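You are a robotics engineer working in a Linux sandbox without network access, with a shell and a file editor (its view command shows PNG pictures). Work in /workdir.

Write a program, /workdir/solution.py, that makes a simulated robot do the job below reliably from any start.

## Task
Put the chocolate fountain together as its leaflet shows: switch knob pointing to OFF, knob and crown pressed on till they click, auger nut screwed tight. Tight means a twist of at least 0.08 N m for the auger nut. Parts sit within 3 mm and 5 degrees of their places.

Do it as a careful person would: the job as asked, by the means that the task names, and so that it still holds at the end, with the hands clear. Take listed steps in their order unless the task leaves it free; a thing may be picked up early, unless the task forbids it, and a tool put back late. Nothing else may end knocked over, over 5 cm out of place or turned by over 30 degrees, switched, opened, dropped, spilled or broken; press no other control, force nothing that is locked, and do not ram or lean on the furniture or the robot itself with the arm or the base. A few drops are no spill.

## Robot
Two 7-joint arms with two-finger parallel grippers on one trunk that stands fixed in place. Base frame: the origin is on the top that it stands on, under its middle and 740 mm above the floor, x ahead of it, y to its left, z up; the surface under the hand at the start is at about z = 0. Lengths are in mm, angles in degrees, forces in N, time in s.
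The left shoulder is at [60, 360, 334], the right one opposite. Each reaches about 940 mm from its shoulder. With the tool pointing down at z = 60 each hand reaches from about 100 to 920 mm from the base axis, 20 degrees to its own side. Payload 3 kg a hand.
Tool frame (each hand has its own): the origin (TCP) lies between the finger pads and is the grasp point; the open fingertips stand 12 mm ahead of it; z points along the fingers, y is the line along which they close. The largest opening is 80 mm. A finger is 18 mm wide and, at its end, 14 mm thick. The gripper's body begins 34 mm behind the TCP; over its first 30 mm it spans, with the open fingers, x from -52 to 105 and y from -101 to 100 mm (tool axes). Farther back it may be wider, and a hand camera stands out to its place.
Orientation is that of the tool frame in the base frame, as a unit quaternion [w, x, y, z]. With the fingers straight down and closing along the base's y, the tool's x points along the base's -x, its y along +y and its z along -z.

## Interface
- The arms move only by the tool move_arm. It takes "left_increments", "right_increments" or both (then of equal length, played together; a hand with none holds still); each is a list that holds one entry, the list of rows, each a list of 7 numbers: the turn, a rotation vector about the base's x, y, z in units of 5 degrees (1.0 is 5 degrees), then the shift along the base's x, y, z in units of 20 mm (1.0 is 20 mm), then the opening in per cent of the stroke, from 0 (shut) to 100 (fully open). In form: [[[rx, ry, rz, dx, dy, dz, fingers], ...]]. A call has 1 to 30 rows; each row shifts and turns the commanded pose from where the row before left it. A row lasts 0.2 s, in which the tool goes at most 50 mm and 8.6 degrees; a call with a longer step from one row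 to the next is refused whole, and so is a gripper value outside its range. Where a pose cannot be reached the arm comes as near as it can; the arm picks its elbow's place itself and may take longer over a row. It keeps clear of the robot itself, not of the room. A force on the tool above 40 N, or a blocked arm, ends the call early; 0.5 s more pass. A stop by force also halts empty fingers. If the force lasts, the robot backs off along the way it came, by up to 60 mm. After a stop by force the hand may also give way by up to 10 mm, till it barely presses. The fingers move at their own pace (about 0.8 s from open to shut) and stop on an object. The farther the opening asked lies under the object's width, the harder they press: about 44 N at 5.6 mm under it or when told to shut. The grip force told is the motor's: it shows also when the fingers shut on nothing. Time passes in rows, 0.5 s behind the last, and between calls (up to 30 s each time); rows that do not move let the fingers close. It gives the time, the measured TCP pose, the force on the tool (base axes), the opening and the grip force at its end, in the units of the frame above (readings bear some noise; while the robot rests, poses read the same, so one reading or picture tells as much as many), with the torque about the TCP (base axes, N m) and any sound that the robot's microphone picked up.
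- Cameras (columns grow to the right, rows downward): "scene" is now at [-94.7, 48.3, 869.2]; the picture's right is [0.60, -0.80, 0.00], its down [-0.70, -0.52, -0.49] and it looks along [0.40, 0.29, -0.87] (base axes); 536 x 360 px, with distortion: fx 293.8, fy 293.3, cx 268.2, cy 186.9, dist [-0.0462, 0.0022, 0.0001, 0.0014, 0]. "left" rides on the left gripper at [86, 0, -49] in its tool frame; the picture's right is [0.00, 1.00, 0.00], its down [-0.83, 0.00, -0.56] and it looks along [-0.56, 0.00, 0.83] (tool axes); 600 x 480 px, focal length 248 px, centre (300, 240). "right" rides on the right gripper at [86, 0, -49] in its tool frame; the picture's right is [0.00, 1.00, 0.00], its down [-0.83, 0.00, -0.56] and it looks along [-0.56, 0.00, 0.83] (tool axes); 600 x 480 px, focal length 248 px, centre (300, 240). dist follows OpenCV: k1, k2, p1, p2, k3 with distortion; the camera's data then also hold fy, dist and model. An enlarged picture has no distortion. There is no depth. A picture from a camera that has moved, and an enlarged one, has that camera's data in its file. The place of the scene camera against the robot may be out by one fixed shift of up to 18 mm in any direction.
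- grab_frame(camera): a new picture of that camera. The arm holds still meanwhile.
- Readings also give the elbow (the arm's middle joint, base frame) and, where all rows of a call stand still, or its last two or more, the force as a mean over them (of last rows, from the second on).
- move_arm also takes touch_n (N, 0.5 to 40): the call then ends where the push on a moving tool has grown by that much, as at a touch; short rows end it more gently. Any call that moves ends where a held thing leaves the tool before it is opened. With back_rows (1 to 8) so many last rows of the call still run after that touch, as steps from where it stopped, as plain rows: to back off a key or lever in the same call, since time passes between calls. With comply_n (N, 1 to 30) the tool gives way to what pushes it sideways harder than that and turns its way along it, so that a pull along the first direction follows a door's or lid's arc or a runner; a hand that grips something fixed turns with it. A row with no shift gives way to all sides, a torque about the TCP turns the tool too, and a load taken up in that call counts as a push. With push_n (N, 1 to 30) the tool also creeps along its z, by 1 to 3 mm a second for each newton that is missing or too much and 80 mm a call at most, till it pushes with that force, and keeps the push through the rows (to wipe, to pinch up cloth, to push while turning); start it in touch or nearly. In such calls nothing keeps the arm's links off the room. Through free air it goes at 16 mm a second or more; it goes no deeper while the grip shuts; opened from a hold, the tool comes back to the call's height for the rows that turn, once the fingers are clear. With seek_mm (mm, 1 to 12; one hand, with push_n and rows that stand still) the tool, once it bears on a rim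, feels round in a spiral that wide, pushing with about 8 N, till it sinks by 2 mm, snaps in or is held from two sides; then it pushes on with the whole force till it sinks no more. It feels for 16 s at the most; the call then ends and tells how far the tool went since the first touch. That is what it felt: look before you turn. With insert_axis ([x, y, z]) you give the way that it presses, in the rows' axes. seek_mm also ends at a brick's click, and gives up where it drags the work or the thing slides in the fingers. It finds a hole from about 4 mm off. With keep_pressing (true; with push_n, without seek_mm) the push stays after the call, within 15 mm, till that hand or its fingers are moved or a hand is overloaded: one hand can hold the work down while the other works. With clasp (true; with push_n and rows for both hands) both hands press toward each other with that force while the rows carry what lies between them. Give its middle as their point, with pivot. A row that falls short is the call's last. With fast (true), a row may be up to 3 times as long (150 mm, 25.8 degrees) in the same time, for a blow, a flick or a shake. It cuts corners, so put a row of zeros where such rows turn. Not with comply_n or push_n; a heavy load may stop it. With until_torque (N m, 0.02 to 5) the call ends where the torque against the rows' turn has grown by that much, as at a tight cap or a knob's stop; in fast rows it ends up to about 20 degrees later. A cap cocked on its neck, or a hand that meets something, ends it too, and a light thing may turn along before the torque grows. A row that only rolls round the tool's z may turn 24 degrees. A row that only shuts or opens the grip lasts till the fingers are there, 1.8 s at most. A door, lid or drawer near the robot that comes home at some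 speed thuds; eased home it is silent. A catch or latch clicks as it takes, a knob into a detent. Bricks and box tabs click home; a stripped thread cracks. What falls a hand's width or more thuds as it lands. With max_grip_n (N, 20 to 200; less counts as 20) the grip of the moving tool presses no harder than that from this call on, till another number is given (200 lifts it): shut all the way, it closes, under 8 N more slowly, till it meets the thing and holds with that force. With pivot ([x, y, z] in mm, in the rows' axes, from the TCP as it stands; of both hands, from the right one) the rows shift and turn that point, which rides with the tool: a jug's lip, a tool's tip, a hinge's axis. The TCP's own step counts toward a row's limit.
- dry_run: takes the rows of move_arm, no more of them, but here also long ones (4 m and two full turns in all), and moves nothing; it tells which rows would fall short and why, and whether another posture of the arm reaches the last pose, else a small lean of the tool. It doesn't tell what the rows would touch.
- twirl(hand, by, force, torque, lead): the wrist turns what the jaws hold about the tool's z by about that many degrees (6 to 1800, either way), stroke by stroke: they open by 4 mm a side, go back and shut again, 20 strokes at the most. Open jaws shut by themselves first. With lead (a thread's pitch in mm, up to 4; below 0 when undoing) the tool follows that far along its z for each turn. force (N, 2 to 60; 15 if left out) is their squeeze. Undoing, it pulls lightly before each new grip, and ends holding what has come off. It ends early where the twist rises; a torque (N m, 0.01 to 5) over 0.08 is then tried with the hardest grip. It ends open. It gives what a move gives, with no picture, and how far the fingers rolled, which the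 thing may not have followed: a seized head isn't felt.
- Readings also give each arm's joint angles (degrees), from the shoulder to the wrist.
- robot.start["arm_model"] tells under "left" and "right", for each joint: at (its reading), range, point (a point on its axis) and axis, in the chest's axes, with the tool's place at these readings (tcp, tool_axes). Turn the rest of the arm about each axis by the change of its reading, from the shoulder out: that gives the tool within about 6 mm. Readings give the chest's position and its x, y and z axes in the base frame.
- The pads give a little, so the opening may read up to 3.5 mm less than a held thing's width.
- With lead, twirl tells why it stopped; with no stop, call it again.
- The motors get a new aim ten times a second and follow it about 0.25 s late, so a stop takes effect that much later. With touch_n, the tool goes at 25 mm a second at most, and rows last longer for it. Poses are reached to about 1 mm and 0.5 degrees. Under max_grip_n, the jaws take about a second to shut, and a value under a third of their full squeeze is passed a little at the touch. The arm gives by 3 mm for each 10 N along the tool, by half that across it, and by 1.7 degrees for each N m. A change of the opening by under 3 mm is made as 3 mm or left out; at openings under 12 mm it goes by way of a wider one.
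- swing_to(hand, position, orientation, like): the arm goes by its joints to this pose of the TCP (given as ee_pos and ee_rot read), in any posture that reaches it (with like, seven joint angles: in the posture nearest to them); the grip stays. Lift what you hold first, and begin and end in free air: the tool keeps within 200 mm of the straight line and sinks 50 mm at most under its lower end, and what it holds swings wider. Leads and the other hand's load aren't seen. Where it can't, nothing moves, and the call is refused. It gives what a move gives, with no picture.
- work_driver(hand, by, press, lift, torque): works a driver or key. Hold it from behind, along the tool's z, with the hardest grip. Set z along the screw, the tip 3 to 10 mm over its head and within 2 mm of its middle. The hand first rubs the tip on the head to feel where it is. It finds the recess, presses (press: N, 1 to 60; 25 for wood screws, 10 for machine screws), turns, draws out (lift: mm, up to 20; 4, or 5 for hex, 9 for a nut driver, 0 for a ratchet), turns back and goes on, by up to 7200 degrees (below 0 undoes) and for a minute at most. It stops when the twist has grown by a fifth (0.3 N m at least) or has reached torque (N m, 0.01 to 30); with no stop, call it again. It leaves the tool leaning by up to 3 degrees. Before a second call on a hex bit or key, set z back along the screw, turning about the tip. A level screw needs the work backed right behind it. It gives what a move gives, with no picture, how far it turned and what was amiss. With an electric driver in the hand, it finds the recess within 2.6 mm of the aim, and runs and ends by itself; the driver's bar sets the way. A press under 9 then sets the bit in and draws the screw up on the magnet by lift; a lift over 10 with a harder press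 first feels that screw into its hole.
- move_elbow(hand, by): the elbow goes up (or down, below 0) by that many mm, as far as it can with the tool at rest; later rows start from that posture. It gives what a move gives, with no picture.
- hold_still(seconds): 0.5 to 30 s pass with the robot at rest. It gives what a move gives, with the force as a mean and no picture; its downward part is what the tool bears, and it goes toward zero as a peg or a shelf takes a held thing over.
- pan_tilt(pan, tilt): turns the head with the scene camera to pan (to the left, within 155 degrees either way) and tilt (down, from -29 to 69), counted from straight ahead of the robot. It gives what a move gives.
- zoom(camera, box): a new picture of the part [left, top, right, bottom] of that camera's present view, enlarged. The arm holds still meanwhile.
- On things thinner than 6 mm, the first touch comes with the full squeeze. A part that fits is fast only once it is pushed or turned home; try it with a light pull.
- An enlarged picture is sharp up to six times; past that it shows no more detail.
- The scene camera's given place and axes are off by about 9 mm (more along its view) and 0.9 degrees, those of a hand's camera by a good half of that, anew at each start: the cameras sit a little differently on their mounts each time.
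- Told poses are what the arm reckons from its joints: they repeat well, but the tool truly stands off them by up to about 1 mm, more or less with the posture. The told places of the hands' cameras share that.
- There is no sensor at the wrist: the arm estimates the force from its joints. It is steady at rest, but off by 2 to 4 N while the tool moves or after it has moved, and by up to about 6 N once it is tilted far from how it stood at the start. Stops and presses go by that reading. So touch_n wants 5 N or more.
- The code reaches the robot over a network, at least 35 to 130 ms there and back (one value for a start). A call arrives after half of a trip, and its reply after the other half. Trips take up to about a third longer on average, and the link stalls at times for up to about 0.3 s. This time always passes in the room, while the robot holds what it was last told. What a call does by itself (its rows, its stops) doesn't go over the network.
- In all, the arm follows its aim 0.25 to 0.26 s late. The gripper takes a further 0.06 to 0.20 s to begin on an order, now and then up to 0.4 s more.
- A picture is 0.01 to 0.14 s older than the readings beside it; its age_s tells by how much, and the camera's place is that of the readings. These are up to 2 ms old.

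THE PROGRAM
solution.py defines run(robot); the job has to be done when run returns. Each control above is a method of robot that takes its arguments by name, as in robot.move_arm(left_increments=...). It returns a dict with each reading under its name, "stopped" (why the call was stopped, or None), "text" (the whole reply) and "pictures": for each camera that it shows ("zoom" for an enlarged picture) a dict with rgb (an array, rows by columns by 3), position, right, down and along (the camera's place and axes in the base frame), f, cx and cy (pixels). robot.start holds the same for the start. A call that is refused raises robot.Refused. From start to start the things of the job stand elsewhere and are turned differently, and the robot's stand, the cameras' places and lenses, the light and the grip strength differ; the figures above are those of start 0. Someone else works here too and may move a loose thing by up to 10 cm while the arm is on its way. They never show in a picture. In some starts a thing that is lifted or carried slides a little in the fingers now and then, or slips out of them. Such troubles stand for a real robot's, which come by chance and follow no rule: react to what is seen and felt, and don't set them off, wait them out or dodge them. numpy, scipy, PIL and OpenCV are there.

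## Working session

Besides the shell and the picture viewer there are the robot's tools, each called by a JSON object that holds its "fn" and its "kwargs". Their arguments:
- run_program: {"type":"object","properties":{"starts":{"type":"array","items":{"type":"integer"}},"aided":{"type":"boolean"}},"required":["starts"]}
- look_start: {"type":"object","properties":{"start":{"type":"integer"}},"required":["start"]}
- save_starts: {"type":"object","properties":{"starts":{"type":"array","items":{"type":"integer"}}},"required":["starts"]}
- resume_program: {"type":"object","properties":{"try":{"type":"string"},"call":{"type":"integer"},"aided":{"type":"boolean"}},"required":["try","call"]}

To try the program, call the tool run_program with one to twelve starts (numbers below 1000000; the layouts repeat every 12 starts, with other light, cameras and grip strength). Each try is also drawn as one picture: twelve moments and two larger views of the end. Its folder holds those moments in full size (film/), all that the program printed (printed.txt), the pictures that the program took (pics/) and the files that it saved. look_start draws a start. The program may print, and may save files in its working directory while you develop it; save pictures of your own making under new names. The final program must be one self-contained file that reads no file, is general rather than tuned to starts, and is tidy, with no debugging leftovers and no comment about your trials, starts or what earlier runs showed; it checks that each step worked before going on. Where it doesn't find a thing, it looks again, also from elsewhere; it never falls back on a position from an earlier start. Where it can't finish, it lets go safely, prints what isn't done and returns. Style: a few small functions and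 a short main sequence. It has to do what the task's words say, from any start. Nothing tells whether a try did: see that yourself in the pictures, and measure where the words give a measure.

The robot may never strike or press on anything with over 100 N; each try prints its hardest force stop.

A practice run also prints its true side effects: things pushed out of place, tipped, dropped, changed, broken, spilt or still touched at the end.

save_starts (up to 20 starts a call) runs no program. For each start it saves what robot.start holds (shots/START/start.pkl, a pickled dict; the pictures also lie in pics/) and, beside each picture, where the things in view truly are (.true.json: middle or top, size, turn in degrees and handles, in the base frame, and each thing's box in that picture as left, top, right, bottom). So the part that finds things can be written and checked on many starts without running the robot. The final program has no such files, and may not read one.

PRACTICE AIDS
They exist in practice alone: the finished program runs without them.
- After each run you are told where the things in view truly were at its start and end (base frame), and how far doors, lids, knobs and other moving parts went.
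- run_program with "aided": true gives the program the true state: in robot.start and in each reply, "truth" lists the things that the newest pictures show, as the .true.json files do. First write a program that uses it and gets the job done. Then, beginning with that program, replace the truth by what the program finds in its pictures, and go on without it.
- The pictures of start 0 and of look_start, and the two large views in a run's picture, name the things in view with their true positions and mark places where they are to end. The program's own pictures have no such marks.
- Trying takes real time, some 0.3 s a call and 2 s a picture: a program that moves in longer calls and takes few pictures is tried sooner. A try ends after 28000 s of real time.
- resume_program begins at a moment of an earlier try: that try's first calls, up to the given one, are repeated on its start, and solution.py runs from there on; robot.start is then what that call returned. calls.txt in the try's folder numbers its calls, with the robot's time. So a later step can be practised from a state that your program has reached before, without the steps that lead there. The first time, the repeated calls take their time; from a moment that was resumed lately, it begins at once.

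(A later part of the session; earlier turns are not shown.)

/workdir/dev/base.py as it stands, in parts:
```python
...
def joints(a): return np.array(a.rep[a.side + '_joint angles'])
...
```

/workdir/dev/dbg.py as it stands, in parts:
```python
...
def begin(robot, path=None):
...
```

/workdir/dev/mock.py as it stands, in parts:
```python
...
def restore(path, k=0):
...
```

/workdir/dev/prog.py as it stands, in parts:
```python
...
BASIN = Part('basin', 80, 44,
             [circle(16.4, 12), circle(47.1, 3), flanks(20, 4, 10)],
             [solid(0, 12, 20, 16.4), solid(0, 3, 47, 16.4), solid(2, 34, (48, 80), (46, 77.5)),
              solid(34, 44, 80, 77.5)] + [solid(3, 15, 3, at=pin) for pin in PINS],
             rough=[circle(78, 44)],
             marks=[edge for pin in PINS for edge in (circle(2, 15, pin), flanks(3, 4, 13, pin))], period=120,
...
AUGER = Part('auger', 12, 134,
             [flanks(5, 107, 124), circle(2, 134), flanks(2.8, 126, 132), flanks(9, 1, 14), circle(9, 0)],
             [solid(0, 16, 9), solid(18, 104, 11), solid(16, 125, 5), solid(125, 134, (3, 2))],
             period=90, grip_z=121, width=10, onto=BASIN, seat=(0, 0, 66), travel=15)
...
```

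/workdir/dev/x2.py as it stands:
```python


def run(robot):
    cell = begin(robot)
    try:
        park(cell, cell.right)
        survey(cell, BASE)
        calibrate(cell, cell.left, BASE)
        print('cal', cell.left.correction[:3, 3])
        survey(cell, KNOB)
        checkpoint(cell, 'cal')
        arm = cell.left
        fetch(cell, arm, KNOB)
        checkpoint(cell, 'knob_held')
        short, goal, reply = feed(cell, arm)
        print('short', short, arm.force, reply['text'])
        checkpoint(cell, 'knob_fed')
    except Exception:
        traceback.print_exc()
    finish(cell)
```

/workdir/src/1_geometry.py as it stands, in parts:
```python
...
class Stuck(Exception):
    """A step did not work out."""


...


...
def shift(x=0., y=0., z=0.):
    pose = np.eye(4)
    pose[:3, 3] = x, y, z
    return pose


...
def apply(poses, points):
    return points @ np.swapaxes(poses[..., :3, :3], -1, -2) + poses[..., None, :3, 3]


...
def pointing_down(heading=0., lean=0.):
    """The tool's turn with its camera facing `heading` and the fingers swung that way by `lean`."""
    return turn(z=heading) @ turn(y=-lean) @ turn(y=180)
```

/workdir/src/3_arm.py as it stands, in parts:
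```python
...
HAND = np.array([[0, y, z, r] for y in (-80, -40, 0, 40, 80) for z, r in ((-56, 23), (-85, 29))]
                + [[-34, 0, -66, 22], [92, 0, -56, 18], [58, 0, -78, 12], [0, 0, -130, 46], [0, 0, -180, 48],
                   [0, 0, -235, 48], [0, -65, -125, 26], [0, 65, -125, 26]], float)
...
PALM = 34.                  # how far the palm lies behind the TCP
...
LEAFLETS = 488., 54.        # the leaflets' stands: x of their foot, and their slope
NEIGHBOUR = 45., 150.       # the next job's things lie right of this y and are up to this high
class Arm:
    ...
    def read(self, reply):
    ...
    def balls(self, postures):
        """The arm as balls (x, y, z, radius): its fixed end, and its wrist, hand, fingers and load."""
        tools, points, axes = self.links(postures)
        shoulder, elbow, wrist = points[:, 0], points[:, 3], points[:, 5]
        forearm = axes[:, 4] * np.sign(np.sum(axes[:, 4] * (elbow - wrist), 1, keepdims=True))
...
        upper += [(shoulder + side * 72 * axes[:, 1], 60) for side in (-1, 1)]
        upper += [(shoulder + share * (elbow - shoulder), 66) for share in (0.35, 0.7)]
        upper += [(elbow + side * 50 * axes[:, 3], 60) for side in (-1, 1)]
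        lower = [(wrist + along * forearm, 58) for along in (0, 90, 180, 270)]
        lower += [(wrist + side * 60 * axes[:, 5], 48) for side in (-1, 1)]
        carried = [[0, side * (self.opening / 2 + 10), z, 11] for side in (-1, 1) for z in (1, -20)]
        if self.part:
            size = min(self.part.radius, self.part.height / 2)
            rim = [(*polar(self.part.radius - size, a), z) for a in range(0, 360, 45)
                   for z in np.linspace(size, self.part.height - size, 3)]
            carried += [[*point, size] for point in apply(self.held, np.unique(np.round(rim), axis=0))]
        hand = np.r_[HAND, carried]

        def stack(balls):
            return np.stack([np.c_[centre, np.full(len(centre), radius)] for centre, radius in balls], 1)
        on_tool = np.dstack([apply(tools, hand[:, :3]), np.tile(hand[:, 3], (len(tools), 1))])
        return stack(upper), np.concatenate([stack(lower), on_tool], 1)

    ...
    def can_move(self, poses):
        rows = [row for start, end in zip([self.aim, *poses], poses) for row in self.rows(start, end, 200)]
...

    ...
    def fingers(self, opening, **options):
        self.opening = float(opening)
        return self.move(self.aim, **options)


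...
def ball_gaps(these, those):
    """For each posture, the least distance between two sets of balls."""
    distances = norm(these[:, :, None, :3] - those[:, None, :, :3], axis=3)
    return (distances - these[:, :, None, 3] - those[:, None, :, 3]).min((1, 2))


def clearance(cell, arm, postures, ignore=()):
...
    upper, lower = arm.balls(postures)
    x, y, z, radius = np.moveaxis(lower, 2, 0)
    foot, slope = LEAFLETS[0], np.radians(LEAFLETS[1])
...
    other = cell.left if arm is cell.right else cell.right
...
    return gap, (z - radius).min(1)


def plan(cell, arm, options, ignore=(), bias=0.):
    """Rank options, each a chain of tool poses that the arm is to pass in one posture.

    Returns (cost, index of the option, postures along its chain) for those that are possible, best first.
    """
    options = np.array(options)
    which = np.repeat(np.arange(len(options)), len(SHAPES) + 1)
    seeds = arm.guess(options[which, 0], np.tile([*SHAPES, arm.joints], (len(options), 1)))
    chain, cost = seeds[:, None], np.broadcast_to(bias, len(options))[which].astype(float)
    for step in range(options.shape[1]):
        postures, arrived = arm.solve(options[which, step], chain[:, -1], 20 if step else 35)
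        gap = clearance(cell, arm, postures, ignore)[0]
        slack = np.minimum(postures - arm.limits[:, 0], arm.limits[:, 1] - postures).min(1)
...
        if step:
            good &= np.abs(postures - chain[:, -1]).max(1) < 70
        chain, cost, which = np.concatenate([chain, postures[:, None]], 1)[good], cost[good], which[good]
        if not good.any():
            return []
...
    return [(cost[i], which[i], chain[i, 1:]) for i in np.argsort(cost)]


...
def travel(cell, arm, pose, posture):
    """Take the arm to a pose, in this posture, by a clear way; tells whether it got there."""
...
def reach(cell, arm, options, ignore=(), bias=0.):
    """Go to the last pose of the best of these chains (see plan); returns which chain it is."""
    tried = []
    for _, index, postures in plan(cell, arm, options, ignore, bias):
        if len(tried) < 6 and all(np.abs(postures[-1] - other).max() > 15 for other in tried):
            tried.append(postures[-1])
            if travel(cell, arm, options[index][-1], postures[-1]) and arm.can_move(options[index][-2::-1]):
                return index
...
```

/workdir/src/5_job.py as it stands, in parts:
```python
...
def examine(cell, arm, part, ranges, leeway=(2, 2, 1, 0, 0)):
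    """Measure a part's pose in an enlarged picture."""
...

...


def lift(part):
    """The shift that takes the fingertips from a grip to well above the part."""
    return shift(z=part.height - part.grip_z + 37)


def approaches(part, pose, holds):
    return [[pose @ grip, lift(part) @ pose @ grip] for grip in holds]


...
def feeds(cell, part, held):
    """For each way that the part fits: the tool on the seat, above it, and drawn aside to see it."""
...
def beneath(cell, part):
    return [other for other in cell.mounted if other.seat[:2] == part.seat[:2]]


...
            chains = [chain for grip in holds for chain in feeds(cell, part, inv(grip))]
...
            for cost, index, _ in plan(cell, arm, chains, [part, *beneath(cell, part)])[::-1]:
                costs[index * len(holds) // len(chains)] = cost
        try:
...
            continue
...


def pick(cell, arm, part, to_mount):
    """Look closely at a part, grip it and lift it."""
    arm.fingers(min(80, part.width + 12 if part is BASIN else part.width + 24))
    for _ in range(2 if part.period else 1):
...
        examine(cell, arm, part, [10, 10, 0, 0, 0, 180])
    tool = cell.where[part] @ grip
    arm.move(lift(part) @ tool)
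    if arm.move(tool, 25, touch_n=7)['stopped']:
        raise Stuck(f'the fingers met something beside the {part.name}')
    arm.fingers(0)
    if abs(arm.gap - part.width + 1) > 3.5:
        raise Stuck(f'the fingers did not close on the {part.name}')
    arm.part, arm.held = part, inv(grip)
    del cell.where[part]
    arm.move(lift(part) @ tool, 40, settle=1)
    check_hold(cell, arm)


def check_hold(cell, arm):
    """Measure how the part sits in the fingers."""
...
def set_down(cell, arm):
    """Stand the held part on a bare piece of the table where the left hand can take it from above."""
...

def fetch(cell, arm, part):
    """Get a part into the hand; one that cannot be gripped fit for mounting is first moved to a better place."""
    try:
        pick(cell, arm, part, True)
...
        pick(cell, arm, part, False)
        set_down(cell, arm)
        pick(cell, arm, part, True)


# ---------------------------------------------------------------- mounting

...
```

```bash
cd /workdir
python3 - <<'E'
s=open('src/3_arm.py').read()
i=s.index("def clearance("); j=s.index("def plan(")
s=s[:i]+'''def clearance(cell, arm, postures, ignore=()):
    """For each posture, how far the arm and its load stay from everything else, and how high above the table."""
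    upper, lower = arm.balls(postures)
    x, y, z, radius = np.moveaxis(lower, 2, 0)
    foot, slope = LEAFLETS[0], np.radians(LEAFLETS[1])
    gaps = [np.maximum((foot - x) * np.sin(slope) + z * np.cos(slope), z - 280),
            np.maximum(y - NEIGHBOUR[0], z - NEIGHBOUR[1]), z - 4 * (np.arange(z.shape[1]) < len(HAND) + 6)]
    posts = [(0, 0, 900, 60)] + [(*arm.points[0, :2], *step) for step in PEDESTAL]
    posts += [(*apply(pose, np.array([[at_x, at_y, top]]))[0], max(radii[:2]))
              for part, pose in cell.where.items() if part not in ignore for at_x, at_y, _, top, *radii in part.solids]
    gaps += [np.hypot(np.maximum(np.hypot(x - px, y - py) - size, 0), np.maximum(z - top, 0))
             for px, py, top, size in posts]
    other = cell.left if arm is cell.right else cell.right
    gap = np.min([(np.array(gaps) - radius).min((0, 2)), ball_gaps(lower[:, 4:], upper[:, :4]),
                  ball_gaps(np.concatenate([upper, lower], 1), np.concatenate(other.balls(other.joints[None]), 1))], 0)
    return gap, (z - radius).min(1)


'''+s[j:]
s=s.replace("""        upper = [(shoulder - [0, 0, drop], radius) for drop, radius in ((0, 60), (70, 60), (140, 58), (205, 60),
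                                                                        (255, 66), (300, 72))]
""","""        upper = [(shoulder, 60), (shoulder - [0, 0, 70], 60)]
""")
s=s.replace("LEAFLETS = 488.","PEDESTAL = (97, 98), (135, 83), (300, 64)       # height and radius of what the hand must avoid at an arm's foot\nLEAFLETS = 488.")
s=s.replace("z - 4 * (np.arange(z.shape[1]) < len(HAND) + 6)]","np.where(np.arange(z.shape[1]) < len(HAND) + 6, z - 4, np.inf)]")
s=s.replace("""            if travel(cell, arm, options[index][-1], postures[-1]) and arm.can_move(options[index][-2::-1]):
                return index
    raise Stuck(f'the {arm.side} arm cannot reach the place')""","""            if travel(cell, arm, options[index][-1], postures[-1]) and arm.can_move(options[index][-2::-1]):
                return index
    raise OutOfReach(f'the {arm.side} arm cannot reach the place')""")
open('src/3_arm.py','w').write(s)
s=open('src/1_geometry.py').read()
s=s.replace('''    """A step did not work out."""
''','''    """A step did not work out."""


class OutOfReach(Stuck):
    """The arm cannot get there in any of the ways offered."""
''')
open('src/1_geometry.py','w').write(s)
s=open('src/5_job.py').read()
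i=s.index("def grips("); j=s.index("def lift(")
s=s[:i]+'''def grips(part, lean):
    """The tool poses, in the part's frame, by which it may be gripped with this lean."""
    return [shift(z=part.grip_z) @ pointing_down(heading, lean) @ shift(z=-abs(lean) / 11)
            for heading in range(0, 360, 60 if part is BASIN else 30)]


'''+s[j:]
i=s.index("def choose_grips("); j=s.index("    tool = cell.where[part] @ grip")
s=s[:i]+'''def hover(cell, arm, part, to_mount):
    """Bring the open hand over a part, leaning as little as will do; returns the grip that it is set for."""
    leans = (0, -25, -42, -55) if not to_mount else (0, -18, -32) if part is AUGER else (0,)
    for lean in leans:
        holds, costs = grips(part, lean), 0.
        if to_mount:
            chains = [chain for grip in holds for chain in feeds(cell, part, inv(grip))]
            costs = np.full(len(holds), np.inf)
            for cost, index, _ in plan(cell, arm, chains, [part, *beneath(cell, part)])[::-1]:
                costs[index * len(holds) // len(chains)] = cost
        try:
            return holds[reach(cell, arm, approaches(part, cell.where[part], holds), [part], costs)]
        except OutOfReach:
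            continue
    raise OutOfReach(f'the {part.name} is out of reach')


def pick(cell, arm, part, to_mount):
    """Look closely at a part, grip it and lift it."""
    arm.fingers(min(80, part.width + 12 if part is BASIN else part.width + 24))
    for _ in range(2 if part.period else 1):
        grip = hover(cell, arm, part, to_mount)
        examine(cell, arm, part, [10, 10, 0, 0, 0, 180])
'''+s[j:]
s=s.replace("    check_hold(cell, arm)\n    return True\n","    check_hold(cell, arm)\n")
i=s.index("def fetch("); j=s.index("# ---------------------------------------------------------------- mounting")
s=s[:i]+'''def fetch(cell, arm, part):
    """Get a part into the hand; one that cannot be gripped fit for mounting is first moved to a better place."""
    try:
        pick(cell, arm, part, True)
    except OutOfReach:
        pick(cell, arm, part, False)
        set_down(cell, arm)
        pick(cell, arm, part, True)


'''+s[j:]
open('src/5_job.py','w').write(s)
E
dev/build.sh dev/dbg.py dev/x2.py
cat > dev/t8.py <<'E'
from mock import *
from prog import *
import prog
txt='''lean 45 103 109 151 199
lean 30 121 127 163 199 211 217
lean 18 133 139 175 199 205 199 223
lean 0 151 151 187 199 187 187 205
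lean -25 205 205 211 199 163 163 169
lean -42 235 235 217 193 151 139 133
lean -55 235 235 235 193 145 115 109'''
for l in txt.split('\n'):
    w=l.split(); lean=int(w[1]); out=[]
    for rel,v in zip(range(0,181,30),w[2:]):
        for r in np.arange(260,60,-1.):
            p=apply(shift(r,0,17)@pointing_down(180+rel,lean),HAND[:,:3])
            g=min((np.hypot(np.maximum(np.hypot(p[:,0],p[:,1])-R,0),np.maximum(p[:,2]-top,0))-HAND[:,3]).min() for top,R in PEDESTAL)
            if g<2: break
        out.append(int(r+1-(int(v)+6)))
    print(lean,out)
E
cd dev; python3 t8.py
```

```text
995 solution.py
45 [-9, -13, -9, -8]
30 [-8, -14, -8, -3, 3, -23]
18 [-5, -12, -10, 2, 0, -8, -6]
0 [-1, -6, -1, 4, -1, -4, -1]
-25 [3, -21, -1, -1, -4, -5, 1]
-42 [20, -14, 4, -1, -7, -16, -5]
-55 [20, 14, -9, -4, -10, -12, -5]
```

```bash
cd /workdir && ls && ls src dev runs && wc -l src/* && cat src/1_geometry.py src/2_parts.py
```

```text
dev
pics
runs
shots
solution.py
src
start0
v
dev:
base.py
build.sh
dbg.py
e1.py
e2.py
e3.py
e4.py
e5.py
e6.py
g1.py
g2.py
geo.py
kin.py
mock.py
mont.py
off.py
prog.py
t1.py
t2.py
t3.py
t4.py
t5.py
t6.py
t7.py
t8.py
x1.py
x2.py
x3.py

runs:
002_start1
003_start2
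004_start2
005_start2
006_start2
007_start2
008_start2
009_start0
010_start13
010_start14
010_start15
010_start16
010_start17
010_start18
010_start19
010_start20
010_start21
010_start22
010_start23
011_start0
012_start0
013_start0
014_start0

src:
1_geometry.py
2_parts.py
3_arm.py
4_vision.py
5_job.py
   72 src/1_geometry.py
  116 src/2_parts.py
  242 src/3_arm.py
  182 src/4_vision.py
  245 src/5_job.py
  857 total
"""Assemble the chocolate fountain in the order of its leaflet.

Every part is found with the hand cameras by fitting its outline to pictures, gripped from above,
measured again in the hand, fed onto its seat with a force limit, and checked there by eye.
The left arm builds; a part that it cannot grip upright is first set down where it can.
Lengths are in mm and angles in degrees; poses are 4 x 4 matrices in the base frame.
"""
from dataclasses import dataclass
from itertools import product

import cv2
import numpy as np
from numpy.linalg import inv, norm
from scipy.optimize import least_squares
from scipy.sparse.csgraph import dijkstra
from scipy.spatial.transform import Rotation


class Stuck(Exception):
    """A step did not work out."""


class OutOfReach(Stuck):
    """The arm cannot get there in any of the ways offered."""


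# ---------------------------------------------------------------- poses

def shift(x=0., y=0., z=0.):
    pose = np.eye(4)
    pose[:3, 3] = x, y, z
    return pose


def turn(x=0., y=0., z=0.):
    pose = np.eye(4)
    pose[:3, :3] = Rotation.from_rotvec([x, y, z], degrees=True).as_matrix()
    return pose


def nudges(steps):
    """Poses for rows of (shift x, y, z, turn x, y, z)."""
    steps = np.asarray(steps, float)
    poses = np.zeros(steps.shape[:-1] + (4, 4)) + np.eye(4)
    poses[..., :3, :3] = Rotation.from_rotvec(steps[..., 3:], degrees=True).as_matrix()
    poses[..., :3, 3] = steps[..., :3]
    return poses


def apply(poses, points):
    return points @ np.swapaxes(poses[..., :3, :3], -1, -2) + poses[..., None, :3, 3]


def difference(start, end):
    """The shift and the rotation vector, in base axes, that lead from one pose to another."""
    spin = Rotation.from_matrix(end[..., :3, :3] @ np.swapaxes(start[..., :3, :3], -1, -2))
    return end[..., :3, 3] - start[..., :3, 3], spin.as_rotvec(degrees=True)


def yaw_of(pose):
    return np.degrees(np.arctan2(pose[1, 0], pose[0, 0]))


def tilt_of(pose):
    return np.degrees(np.arccos(np.clip(pose[2, 2], -1, 1)))


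def pointing_down(heading=0., lean=0.):
    """The tool's turn with its camera facing `heading` and the fingers swung that way by `lean`."""
    return turn(z=heading) @ turn(y=-lean) @ turn(y=180)


# ---------------------------------------------------------------- the parts
# A part's frame has its origin in the middle of its underside, with z up.

def polar(radius, angle):
    return radius * np.cos(np.radians(angle)), radius * np.sin(np.radians(angle))


def curve(points):
    """An edge along these points. An edge is a function of the eye's place: points and tangents."""
    points = np.array(points, float)
    tangents = np.diff(points, axis=0)
    return lambda eye: ((points[1:] + points[:-1]) / 2, tangents / norm(tangents, axis=1, keepdims=True))


def line(start, end, count=8):
    return curve(np.linspace(start, end, count + 1))


def circle(radius, z, at=(0, 0)):
    count = int(12 + 1.5 * radius)
    x, y = polar(radius / np.cos(np.pi / count), np.linspace(0, 360, count + 1))
    return curve(np.c_[x + at[0], y + at[1], np.full_like(x, z)])


def flanks(radius, low, high, at=(0, 0)):
    """The two outlines of an upright cylinder."""
    def edge(eye):
        away = eye[:2] - at
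        half = np.arccos(min(1., radius / norm(away)))
        angles = np.degrees(np.arctan2(away[1], away[0]) + np.array([-half, half]))
        heights = np.linspace(low, high, int(3 + (high - low) / 2.5))
        points = np.array([[*np.add(at, polar(radius, a)), z] for a in angles for z in heights])
        return points, np.tile([0., 0., 1.], (len(points), 1))
    return edge


def solid(low, high, outer, inner=0., at=(0, 0)):
    """An upright tube; a pair of radii (at the foot, at the top) makes it conical."""
    return [*at, low, high, *np.broadcast_to(outer, 2), *np.broadcast_to(inner, 2)]


@dataclass(eq=False)
class Part:
    name: str
    radius: float
    height: float
    edges: list             # what is fitted to pictures
    solids: list            # what hides edges and is in the hand's way
    skin: tuple = ()        # radius and height of a ring on it, and its tint there against the table's
    rough: list = ()        # further edges that show from afar
    marks: list = ()        # edges that tell how it is turned
    period: float = 0       # it fits again after this turn; 0 if it fits at any turn
    grip_z: float = 0       # height of the TCP when it is gripped
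    width: float = 0        # its width there
    onto: 'Part' = None     # what it is fed onto
    seat: tuple = ()        # its place in the base's frame
    travel: float = 0       # how far above its seat it is still free


def tier(name, bore, skirt, height, seat_z):
    collar = bore + 3.6
    return Part(name, skirt, height,
                [circle(bore, height), circle(skirt, 0.2), flanks(collar, height - 8, height - 1.5)],
                [solid(height - 12, height, collar, bore), solid(0, height - 10, (skirt, collar), (skirt - 3, bore))],
                (0.77 * skirt, 7, -0.45, 0.39, 0.26), grip_z=height + 3.5, width=2 * collar,
                onto=TOWER, seat=(0, 0, seat_z), travel=201 - seat_z)


PINS = [polar(37, angle) for angle in (60, 180, 300)]

BASE = Part('base', 75, 80,
            [circle(50, 52), flanks(15.9, 54, 63), circle(15.9, 52)],
            [solid(0, 52, (75, 64)), solid(52, 66, 16), solid(66, 80, 3), solid(0, 26, 44, at=(88, 0))],
            (58, 50, -0.07, 0.88, 0.42),
            marks=[line((75, side * 44, 26), (115, side * 41, 26)) for side in (-1, 1)]
            + [line((130, -25, 26), (130, 25, 26))], period=360, seat=(0, 0, 0))
SHAFT = Part('switch shaft', 3, 11, [circle(2.2, 11), flanks(3, 3, 9.5)], [solid(0, 11, (3, 2.2))], seat=(102, 0, 26))
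KNOB = Part('switch knob', 14, 17,
            [circle(13, 17), circle(14, 0), flanks(14, 1, 10)], [solid(0, 17, (14, 13))],
            (10, 17, -0.5, 0.08, -0.02),
            marks=[line((-3, side * 4.5, 17), (12, 0, 17), 16) for side in (-1, 1)]
            + [line((-3, -4, 17), (-3, 4, 17))], period=360,
            grip_z=17, width=28, onto=SHAFT, seat=(102, 0, 27), travel=11)
BASIN = Part('basin', 80, 44,
             [circle(16.4, 12), circle(47.1, 3), flanks(20, 4, 10)],
             [solid(0, 12, 20, 16.4), solid(0, 3, 47, 16.4), solid(2, 34, (48, 80), (46, 77.5)),
              solid(34, 44, 80, 77.5)] + [solid(3, 15, 3, at=pin) for pin in PINS],
             rough=[circle(78, 44)],
             marks=[edge for pin in PINS for edge in (circle(2, 15, pin), flanks(3, 4, 13, pin))], period=120,
             grip_z=16.5, width=40, onto=BASE, seat=(0, 0, 52), travel=29)
STAND = Part('drying stand', 28, 24, [circle(27, 12), circle(28, 0)], [solid(0, 12, 28), solid(12, 24, 3)],
             (22, 12, 0.19, 0.29, 0.42))
AUGER = Part('auger', 12, 134,
             [flanks(5, 107, 124), circle(2, 134), flanks(2.8, 126, 132), flanks(9, 1, 14), circle(9, 0)],
             [solid(0, 16, 9), solid(18, 104, 11), solid(16, 125, 5), solid(125, 134, (3, 2))],
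             period=90, grip_z=121, width=10, onto=BASIN, seat=(0, 0, 66), travel=15)
TOWER = Part('tower', 43.5, 130,
             [circle(13.5, 130), flanks(16, 104, 128), flanks(19.5, 80, 100), flanks(23, 56, 76),
              flanks(26.5, 24, 52)],
             [solid(102, 130, 16, 13.5), solid(78, 102, 19.5, 13.5), solid(54, 78, 23, 13.5),
              solid(20, 54, 26.5, 13.5)] + [solid(0, 13, 6.5, 3.5, pin) for pin in PINS],
             rough=[circle(16, 130), circle(19, 102), circle(22.5, 78), circle(26, 54)],
             marks=[edge for pin in PINS for edge in (circle(3.5, 13, pin), circle(6.3, 13, pin))], period=120,
             grip_z=118, width=32, onto=BASIN, seat=(0, 0, 55), travel=146)
LARGE = tier('large tier', 23.4, 60, 26, 95)
MEDIUM = tier('medium tier', 19.9, 49, 25, 120)
SMALL = tier('small tier', 16.4, 38, 24, 145)
CROWN = Part('crown', 20.5, 18,
             [circle(17.5, 18), circle(5.7, 14), flanks(20.5, 11, 17), circle(20, 0)],
             [solid(0, 18, 20.3, 17.5), solid(8, 11, 18, 13.5), solid(8, 14, 8.7, 5.7)],
             (19, 18, -0.35, 0.25, 0.13), grip_z=17, width=41, onto=TOWER, seat=(0, 0, 177), travel=24)
NUT = Part('auger nut', 12, 24,
           [circle(11, 24), flanks(11.8, 14, 22), flanks(8, 1, 10), circle(8, 0)],
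           [solid(0, 12, 8), solid(12, 24, (12, 11))],
           (6, 24, 0.67, 0.12, 0.08), grip_z=25, width=24, onto=AUGER, seat=(0, 0, 191), travel=10)
STEPS = [KNOB, BASIN, AUGER, TOWER, LARGE, MEDIUM, SMALL, CROWN, NUT]
```

```bash
cd /workdir && cat src/3_arm.py
```

```text
# ---------------------------------------------------------------- an arm

HAND = np.array([[0, y, z, r] for y in (-80, -40, 0, 40, 80) for z, r in ((-56, 23), (-85, 29))]
                + [[-34, 0, -66, 22], [92, 0, -56, 18], [58, 0, -78, 12], [0, 0, -130, 46], [0, 0, -180, 48],
                   [0, 0, -235, 48], [0, -65, -125, 26], [0, 65, -125, 26]], float)
SHAPES = [[0, 0, 0, 140, 0, 40, 0], [0, 40, 0, 90, 0, 50, 0], [0, -28, 84, 165, 59, 33, 0], [0, -28, -84, 165, -59, 33, 0],
          [0, 14, 30, 155, 140, -15, 0], [0, 14, -30, 155, -140, -15, 0]]      # the kinds of posture an arm can take
PALM = 34.                  # how far the palm lies behind the TCP
PEDESTAL = (97, 98), (135, 83), (300, 64)       # height and radius of what the hand must avoid at an arm's foot
LEAFLETS = 488., 54.        # the leaflets' stands: x of their foot, and their slope
NEIGHBOUR = 45., 150.       # the next job's things lie right of this y and are up to this high


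class Arm:
    """One arm: its readings, its kinematics, and its simple moves."""

    def __init__(self, robot, side):
        self.robot, self.side = robot, side
        model, chest = robot.start['arm_model'][side], np.array(robot.start['chest position'])
        self.zero, self.limits = np.array(model['at']), np.array(model['range'])
        self.points, self.axes = np.array(model['point']) + chest, np.array(model['axis'])
        self.tool = shift(*model['tcp'] + chest)
        self.tool[:3, :3] = Rotation.from_matrix(np.transpose(model['tool_axes'])).as_matrix()
        self.read(robot.start)
        self.aim, self.opening = self.pose, 80.
        self.mount = inv(self.pose) @ camera_pose(robot.start['pictures'][side])
        self.correction = np.eye(4)     # from the camera's told pose to its true one
        self.part, self.held = None, None       # what the hand holds, and its pose in the tool frame

    def read(self, reply):
        w, x, y, z = reply[self.side + '_ee_rot']
        self.pose = shift(*reply[self.side + '_ee_pos'])
        self.pose[:3, :3] = Rotation.from_quat([x, y, z, w]).as_matrix()
        self.joints = np.array(reply[self.side + '_joint angles'])
        self.force = np.array(reply[self.side + '_wrist_force'])
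        self.gap = reply[self.side + '_finger_gap']
        return reply

    def links(self, postures):
        """For each posture: the tool's pose, and a point on each joint's axis and its direction."""
        link = np.tile(np.eye(4), (len(postures), 1, 1))
        points, axes = [], []
        for point, axis, angles in zip(self.points, self.axes, (postures - self.zero).T):
            points.append(apply(link, point[None])[:, 0])
            axes.append(link[:, :3, :3] @ axis)
            link = link @ shift(*point) @ nudges(np.outer(angles, [0, 0, 0, *axis])) @ shift(*-point)
        return link @ self.tool, np.stack(points, 1), np.stack(axes, 1)

    def guess(self, poses, postures):
        """These postures with the first joint turned toward the poses and the last one rolled to them."""
        postures = postures.copy()
        now, wanted = ((pose[:, :2, 3] - self.points[0, :2]) @ [1, 1j] for pose in (self.links(postures)[0], poses))
        postures[:, 0] += np.angle(wanted / now, deg=True) * self.axes[0, 2]
        postures[:, 6] += yaw_of((inv(self.links(postures)[0]) @ poses).transpose(1, 2, 0)) * np.sign(self.axes[6] @ self.tool[:3, 2])
        middle = self.limits.mean(1)
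        return (postures - middle + 180) % 360 + middle - 180

    def solve(self, poses, postures, rounds=35):
        """Inverse kinematics from these starting postures; also tells which of them arrived."""
        low, high = self.limits[:, 0] + 3, self.limits[:, 1] - 3
        for _ in range(rounds):
            tools, points, axes = self.links(postures)
            offset, spin = difference(tools, poses)
            error = np.c_[offset / 200, np.radians(spin)]
            slopes = np.concatenate([np.cross(axes, tools[:, None, :3, 3] - points) / 200, axes], 2)
            for _ in range(2):
                stiffness = slopes.transpose(0, 2, 1) @ slopes + 1e-3 * np.eye(6)
                step = np.degrees(slopes @ np.linalg.solve(stiffness, error[..., None]))[..., 0]
                slopes[np.where(step < 0, postures <= low, postures >= high)] = 0
            step *= 25 / np.maximum(25, np.abs(step).max(1, keepdims=True))
            postures = np.clip(postures + step, low, high)
        return postures, norm(error, axis=1) < 2e-3

    def balls(self, postures):
        """The arm as balls (x, y, z, radius): its fixed end, and its wrist, hand, fingers and load."""
        tools, points, axes = self.links(postures)
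        shoulder, elbow, wrist = points[:, 0], points[:, 3], points[:, 5]
        forearm = axes[:, 4] * np.sign(np.sum(axes[:, 4] * (elbow - wrist), 1, keepdims=True))
        upper = [(shoulder, 60), (shoulder - [0, 0, 70], 60)]
        upper += [(shoulder + side * 72 * axes[:, 1], 60) for side in (-1, 1)]
        upper += [(shoulder + share * (elbow - shoulder), 66) for share in (0.35, 0.7)]
        upper += [(elbow + side * 50 * axes[:, 3], 60) for side in (-1, 1)]
        lower = [(wrist + along * forearm, 58) for along in (0, 90, 180, 270)]
        lower += [(wrist + side * 60 * axes[:, 5], 48) for side in (-1, 1)]
        carried = [[0, side * (self.opening / 2 + 10), z, 11] for side in (-1, 1) for z in (1, -20)]
        if self.part:
            size = min(self.part.radius, self.part.height / 2)
            rim = [(*polar(self.part.radius - size, a), z) for a in range(0, 360, 45)
                   for z in np.linspace(size, self.part.height - size, 3)]
            carried += [[*point, size] for point in apply(self.held, np.unique(np.round(rim), axis=0))]
        hand = np.r_[HAND, carried]

        def stack(balls):
            return np.stack([np.c_[centre, np.full(len(centre), radius)] for centre, radius in balls], 1)
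        on_tool = np.dstack([apply(tools, hand[:, :3]), np.tile(hand[:, 3], (len(tools), 1))])
        return stack(upper), np.concatenate([stack(lower), on_tool], 1)

    def rows(self, start, end, speed):
        offset, spin = difference(start, end)
        count = int(max(1, np.ceil(norm(offset) / (0.2 * speed)), np.ceil(norm(spin) / min(8, speed / 8))))
        return [[*(spin / count / 5).tolist(), *(offset / count / 20).tolist(), self.opening / 0.8]] * count

    def send(self, rows, **options):
        return self.read(self.robot.move_arm(**{self.side + '_increments': [rows]}, **options))

    def move(self, pose, speed=120., settle=0, **options):
        """Go straight to a pose; returns the last reply."""
        rows = self.rows(self.aim, pose, speed) + self.rows(pose, pose, speed) * settle
        for first in range(0, len(rows), 30):
            reply = self.send(rows[first:first + 30], **options)
            if reply['stopped']:
                self.aim = self.pose
                return reply
        self.aim = pose
        return reply

    def can_move(self, poses):
        rows = [row for start, end in zip([self.aim, *poses], poses) for row in self.rows(start, end, 200)]
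        return not rows or 'short' not in self.robot.dry_run(**{self.side + '_increments': [rows]})['text']

    def swing(self, pose, posture):
        x, y, z, w = Rotation.from_matrix(pose[:3, :3]).as_quat().tolist()
        reply = self.read(self.robot.swing_to(hand=self.side, position=pose[:3, 3].tolist(),
                                              orientation=[w, x, y, z], like=posture.tolist()))
        self.aim = self.pose if reply['stopped'] else pose
        return reply

    def fingers(self, opening, **options):
        self.opening = float(opening)
        return self.move(self.aim, **options)


# ---------------------------------------------------------------- planning

def ball_gaps(these, those):
    """For each posture, the least distance between two sets of balls."""
    distances = norm(these[:, :, None, :3] - those[:, None, :, :3], axis=3)
    return (distances - these[:, :, None, 3] - those[:, None, :, 3]).min((1, 2))


def clearance(cell, arm, postures, ignore=()):
    """For each posture, how far the arm and its load stay from everything else, and how high above the table."""
    upper, lower = arm.balls(postures)
    x, y, z, radius = np.moveaxis(lower, 2, 0)
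    foot, slope = LEAFLETS[0], np.radians(LEAFLETS[1])
    gaps = [np.maximum((foot - x) * np.sin(slope) + z * np.cos(slope), z - 280),
            np.maximum(y - NEIGHBOUR[0], z - NEIGHBOUR[1]), np.where(np.arange(z.shape[1]) < len(HAND) + 6, z - 4, np.inf)]
    posts = [(0, 0, 900, 60)] + [(*arm.points[0, :2], *step) for step in PEDESTAL]
    posts += [(*apply(pose, np.array([[at_x, at_y, top]]))[0], max(radii[:2]))
              for part, pose in cell.where.items() if part not in ignore for at_x, at_y, _, top, *radii in part.solids]
    gaps += [np.hypot(np.maximum(np.hypot(x - px, y - py) - size, 0), np.maximum(z - top, 0))
             for px, py, top, size in posts]
    other = cell.left if arm is cell.right else cell.right
    gap = np.min([(np.array(gaps) - radius).min((0, 2)), ball_gaps(lower[:, 4:], upper[:, :4]),
                  ball_gaps(np.concatenate([upper, lower], 1), np.concatenate(other.balls(other.joints[None]), 1))], 0)
    return gap, (z - radius).min(1)


def plan(cell, arm, options, ignore=(), bias=0.):
    """Rank options, each a chain of tool poses that the arm is to pass in one posture.

    Returns (cost, index of the option, postures along its chain) for those that are possible, best first.
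    """
    options = np.array(options)
    which = np.repeat(np.arange(len(options)), len(SHAPES) + 1)
    seeds = arm.guess(options[which, 0], np.tile([*SHAPES, arm.joints], (len(options), 1)))
    chain, cost = seeds[:, None], np.broadcast_to(bias, len(options))[which].astype(float)
    for step in range(options.shape[1]):
        postures, arrived = arm.solve(options[which, step], chain[:, -1], 20 if step else 35)
        gap = clearance(cell, arm, postures, ignore)[0]
        slack = np.minimum(postures - arm.limits[:, 0], arm.limits[:, 1] - postures).min(1)
        cost += (3 * np.maximum(0, 30 - gap) + 6 * np.maximum(0, 8 - slack)) / options.shape[1]
        good = arrived & (gap > 2) & np.isfinite(cost) & (arm.links(postures)[1][:, 3, 2] > 330)
        if step:
            good &= np.abs(postures - chain[:, -1]).max(1) < 70
        chain, cost, which = np.concatenate([chain, postures[:, None]], 1)[good], cost[good], which[good]
        if not good.any():
            return []
    cost += 0.15 * np.abs(chain[:, -1] - arm.joints).max(1) + np.abs(chain[:, 1, [2, 4]]) @ [0.5, 0.2]
    return [(cost[i], which[i], chain[i, 1:]) for i in np.argsort(cost)]


def route(cell, arm, goal, direct):
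    """Postures by which the arm gets to `goal`, keeping clear and high: a lazy roadmap search."""
    ends = np.array([arm.joints, goal])
    share = cell.rng.uniform(0, 1, (90, 1)).round(1)
    between = ends[0] + share * (ends[1] - ends[0])
    tools = arm.links(between)[0]
    tools[:, :3, 3] += cell.rng.uniform([-90, -90, 0], [120, 90, 250], (90, 3)) * cell.rng.uniform(0.2, 1.2, (90, 1))
    nodes = np.r_[ends, arm.solve(tools, between, 6)[0]]
    least = min(8, clearance(cell, arm, ends)[0].min() - 1.5)
    costs = np.abs(nodes[:, None] - nodes).max(2) + 40
    known = np.zeros(costs.shape, bool)
    if not direct:
        costs[0, 1] = np.inf
    for _ in range(250):
        lengths, before = dijkstra(costs, indices=0, return_predecessors=True)
        if np.isinf(lengths[1]):
            break
        path = [1]
        while path[0]:
            path.insert(0, before[path[0]])
        fresh = [(a, b) for a, b in zip(path, path[1:]) if not known[a, b]]
        if not fresh:
            return nodes[path[1:]]
        for a, b in fresh:
            postures = np.linspace(nodes[a], nodes[b], 20)
            gap, lowest = clearance(cell, arm, postures)
            tools = arm.links(postures)[0]
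            length = norm(np.diff(tools[:, :3, 3], axis=0), axis=1).sum()
            risk = np.maximum(0, 1 - gap / 45) + 0.4 * np.maximum(0, 1 - lowest / 150)
            possible = gap.min() > least and lowest.min() > 5 and tools[:, 2, 2].max() < -0.6
            costs[a, b] = costs[b, a] = costs[a, b] + length * (0.1 + risk.mean()) if possible else np.inf
            known[a, b] = known[b, a] = True
    return []


def travel(cell, arm, pose, posture):
    """Take the arm to a pose, in this posture, by a clear way; tells whether it got there."""
    for direct in (True, False, False):
        way = route(cell, arm, posture, direct)
        try:
            for via, stop in zip(way, [*arm.links(way)[0][:-1], pose] if len(way) else []):
                if arm.swing(stop, via)['stopped']:
                    raise Stuck(f'the {arm.side} arm was stopped on its way')
        except cell.robot.Refused:
            continue
        if len(way):
            arm.move(pose, settle=1)
            return True
    return False


def reach(cell, arm, options, ignore=(), bias=0.):
    """Go to the last pose of the best of these chains (see plan); returns which chain it is."""
    tried = []
    for _, index, postures in plan(cell, arm, options, ignore, bias):
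        if len(tried) < 6 and all(np.abs(postures[-1] - other).max() > 15 for other in tried):
            tried.append(postures[-1])
            if travel(cell, arm, options[index][-1], postures[-1]) and arm.can_move(options[index][-2::-1]):
                return index
    raise OutOfReach(f'the {arm.side} arm cannot reach the place')
```

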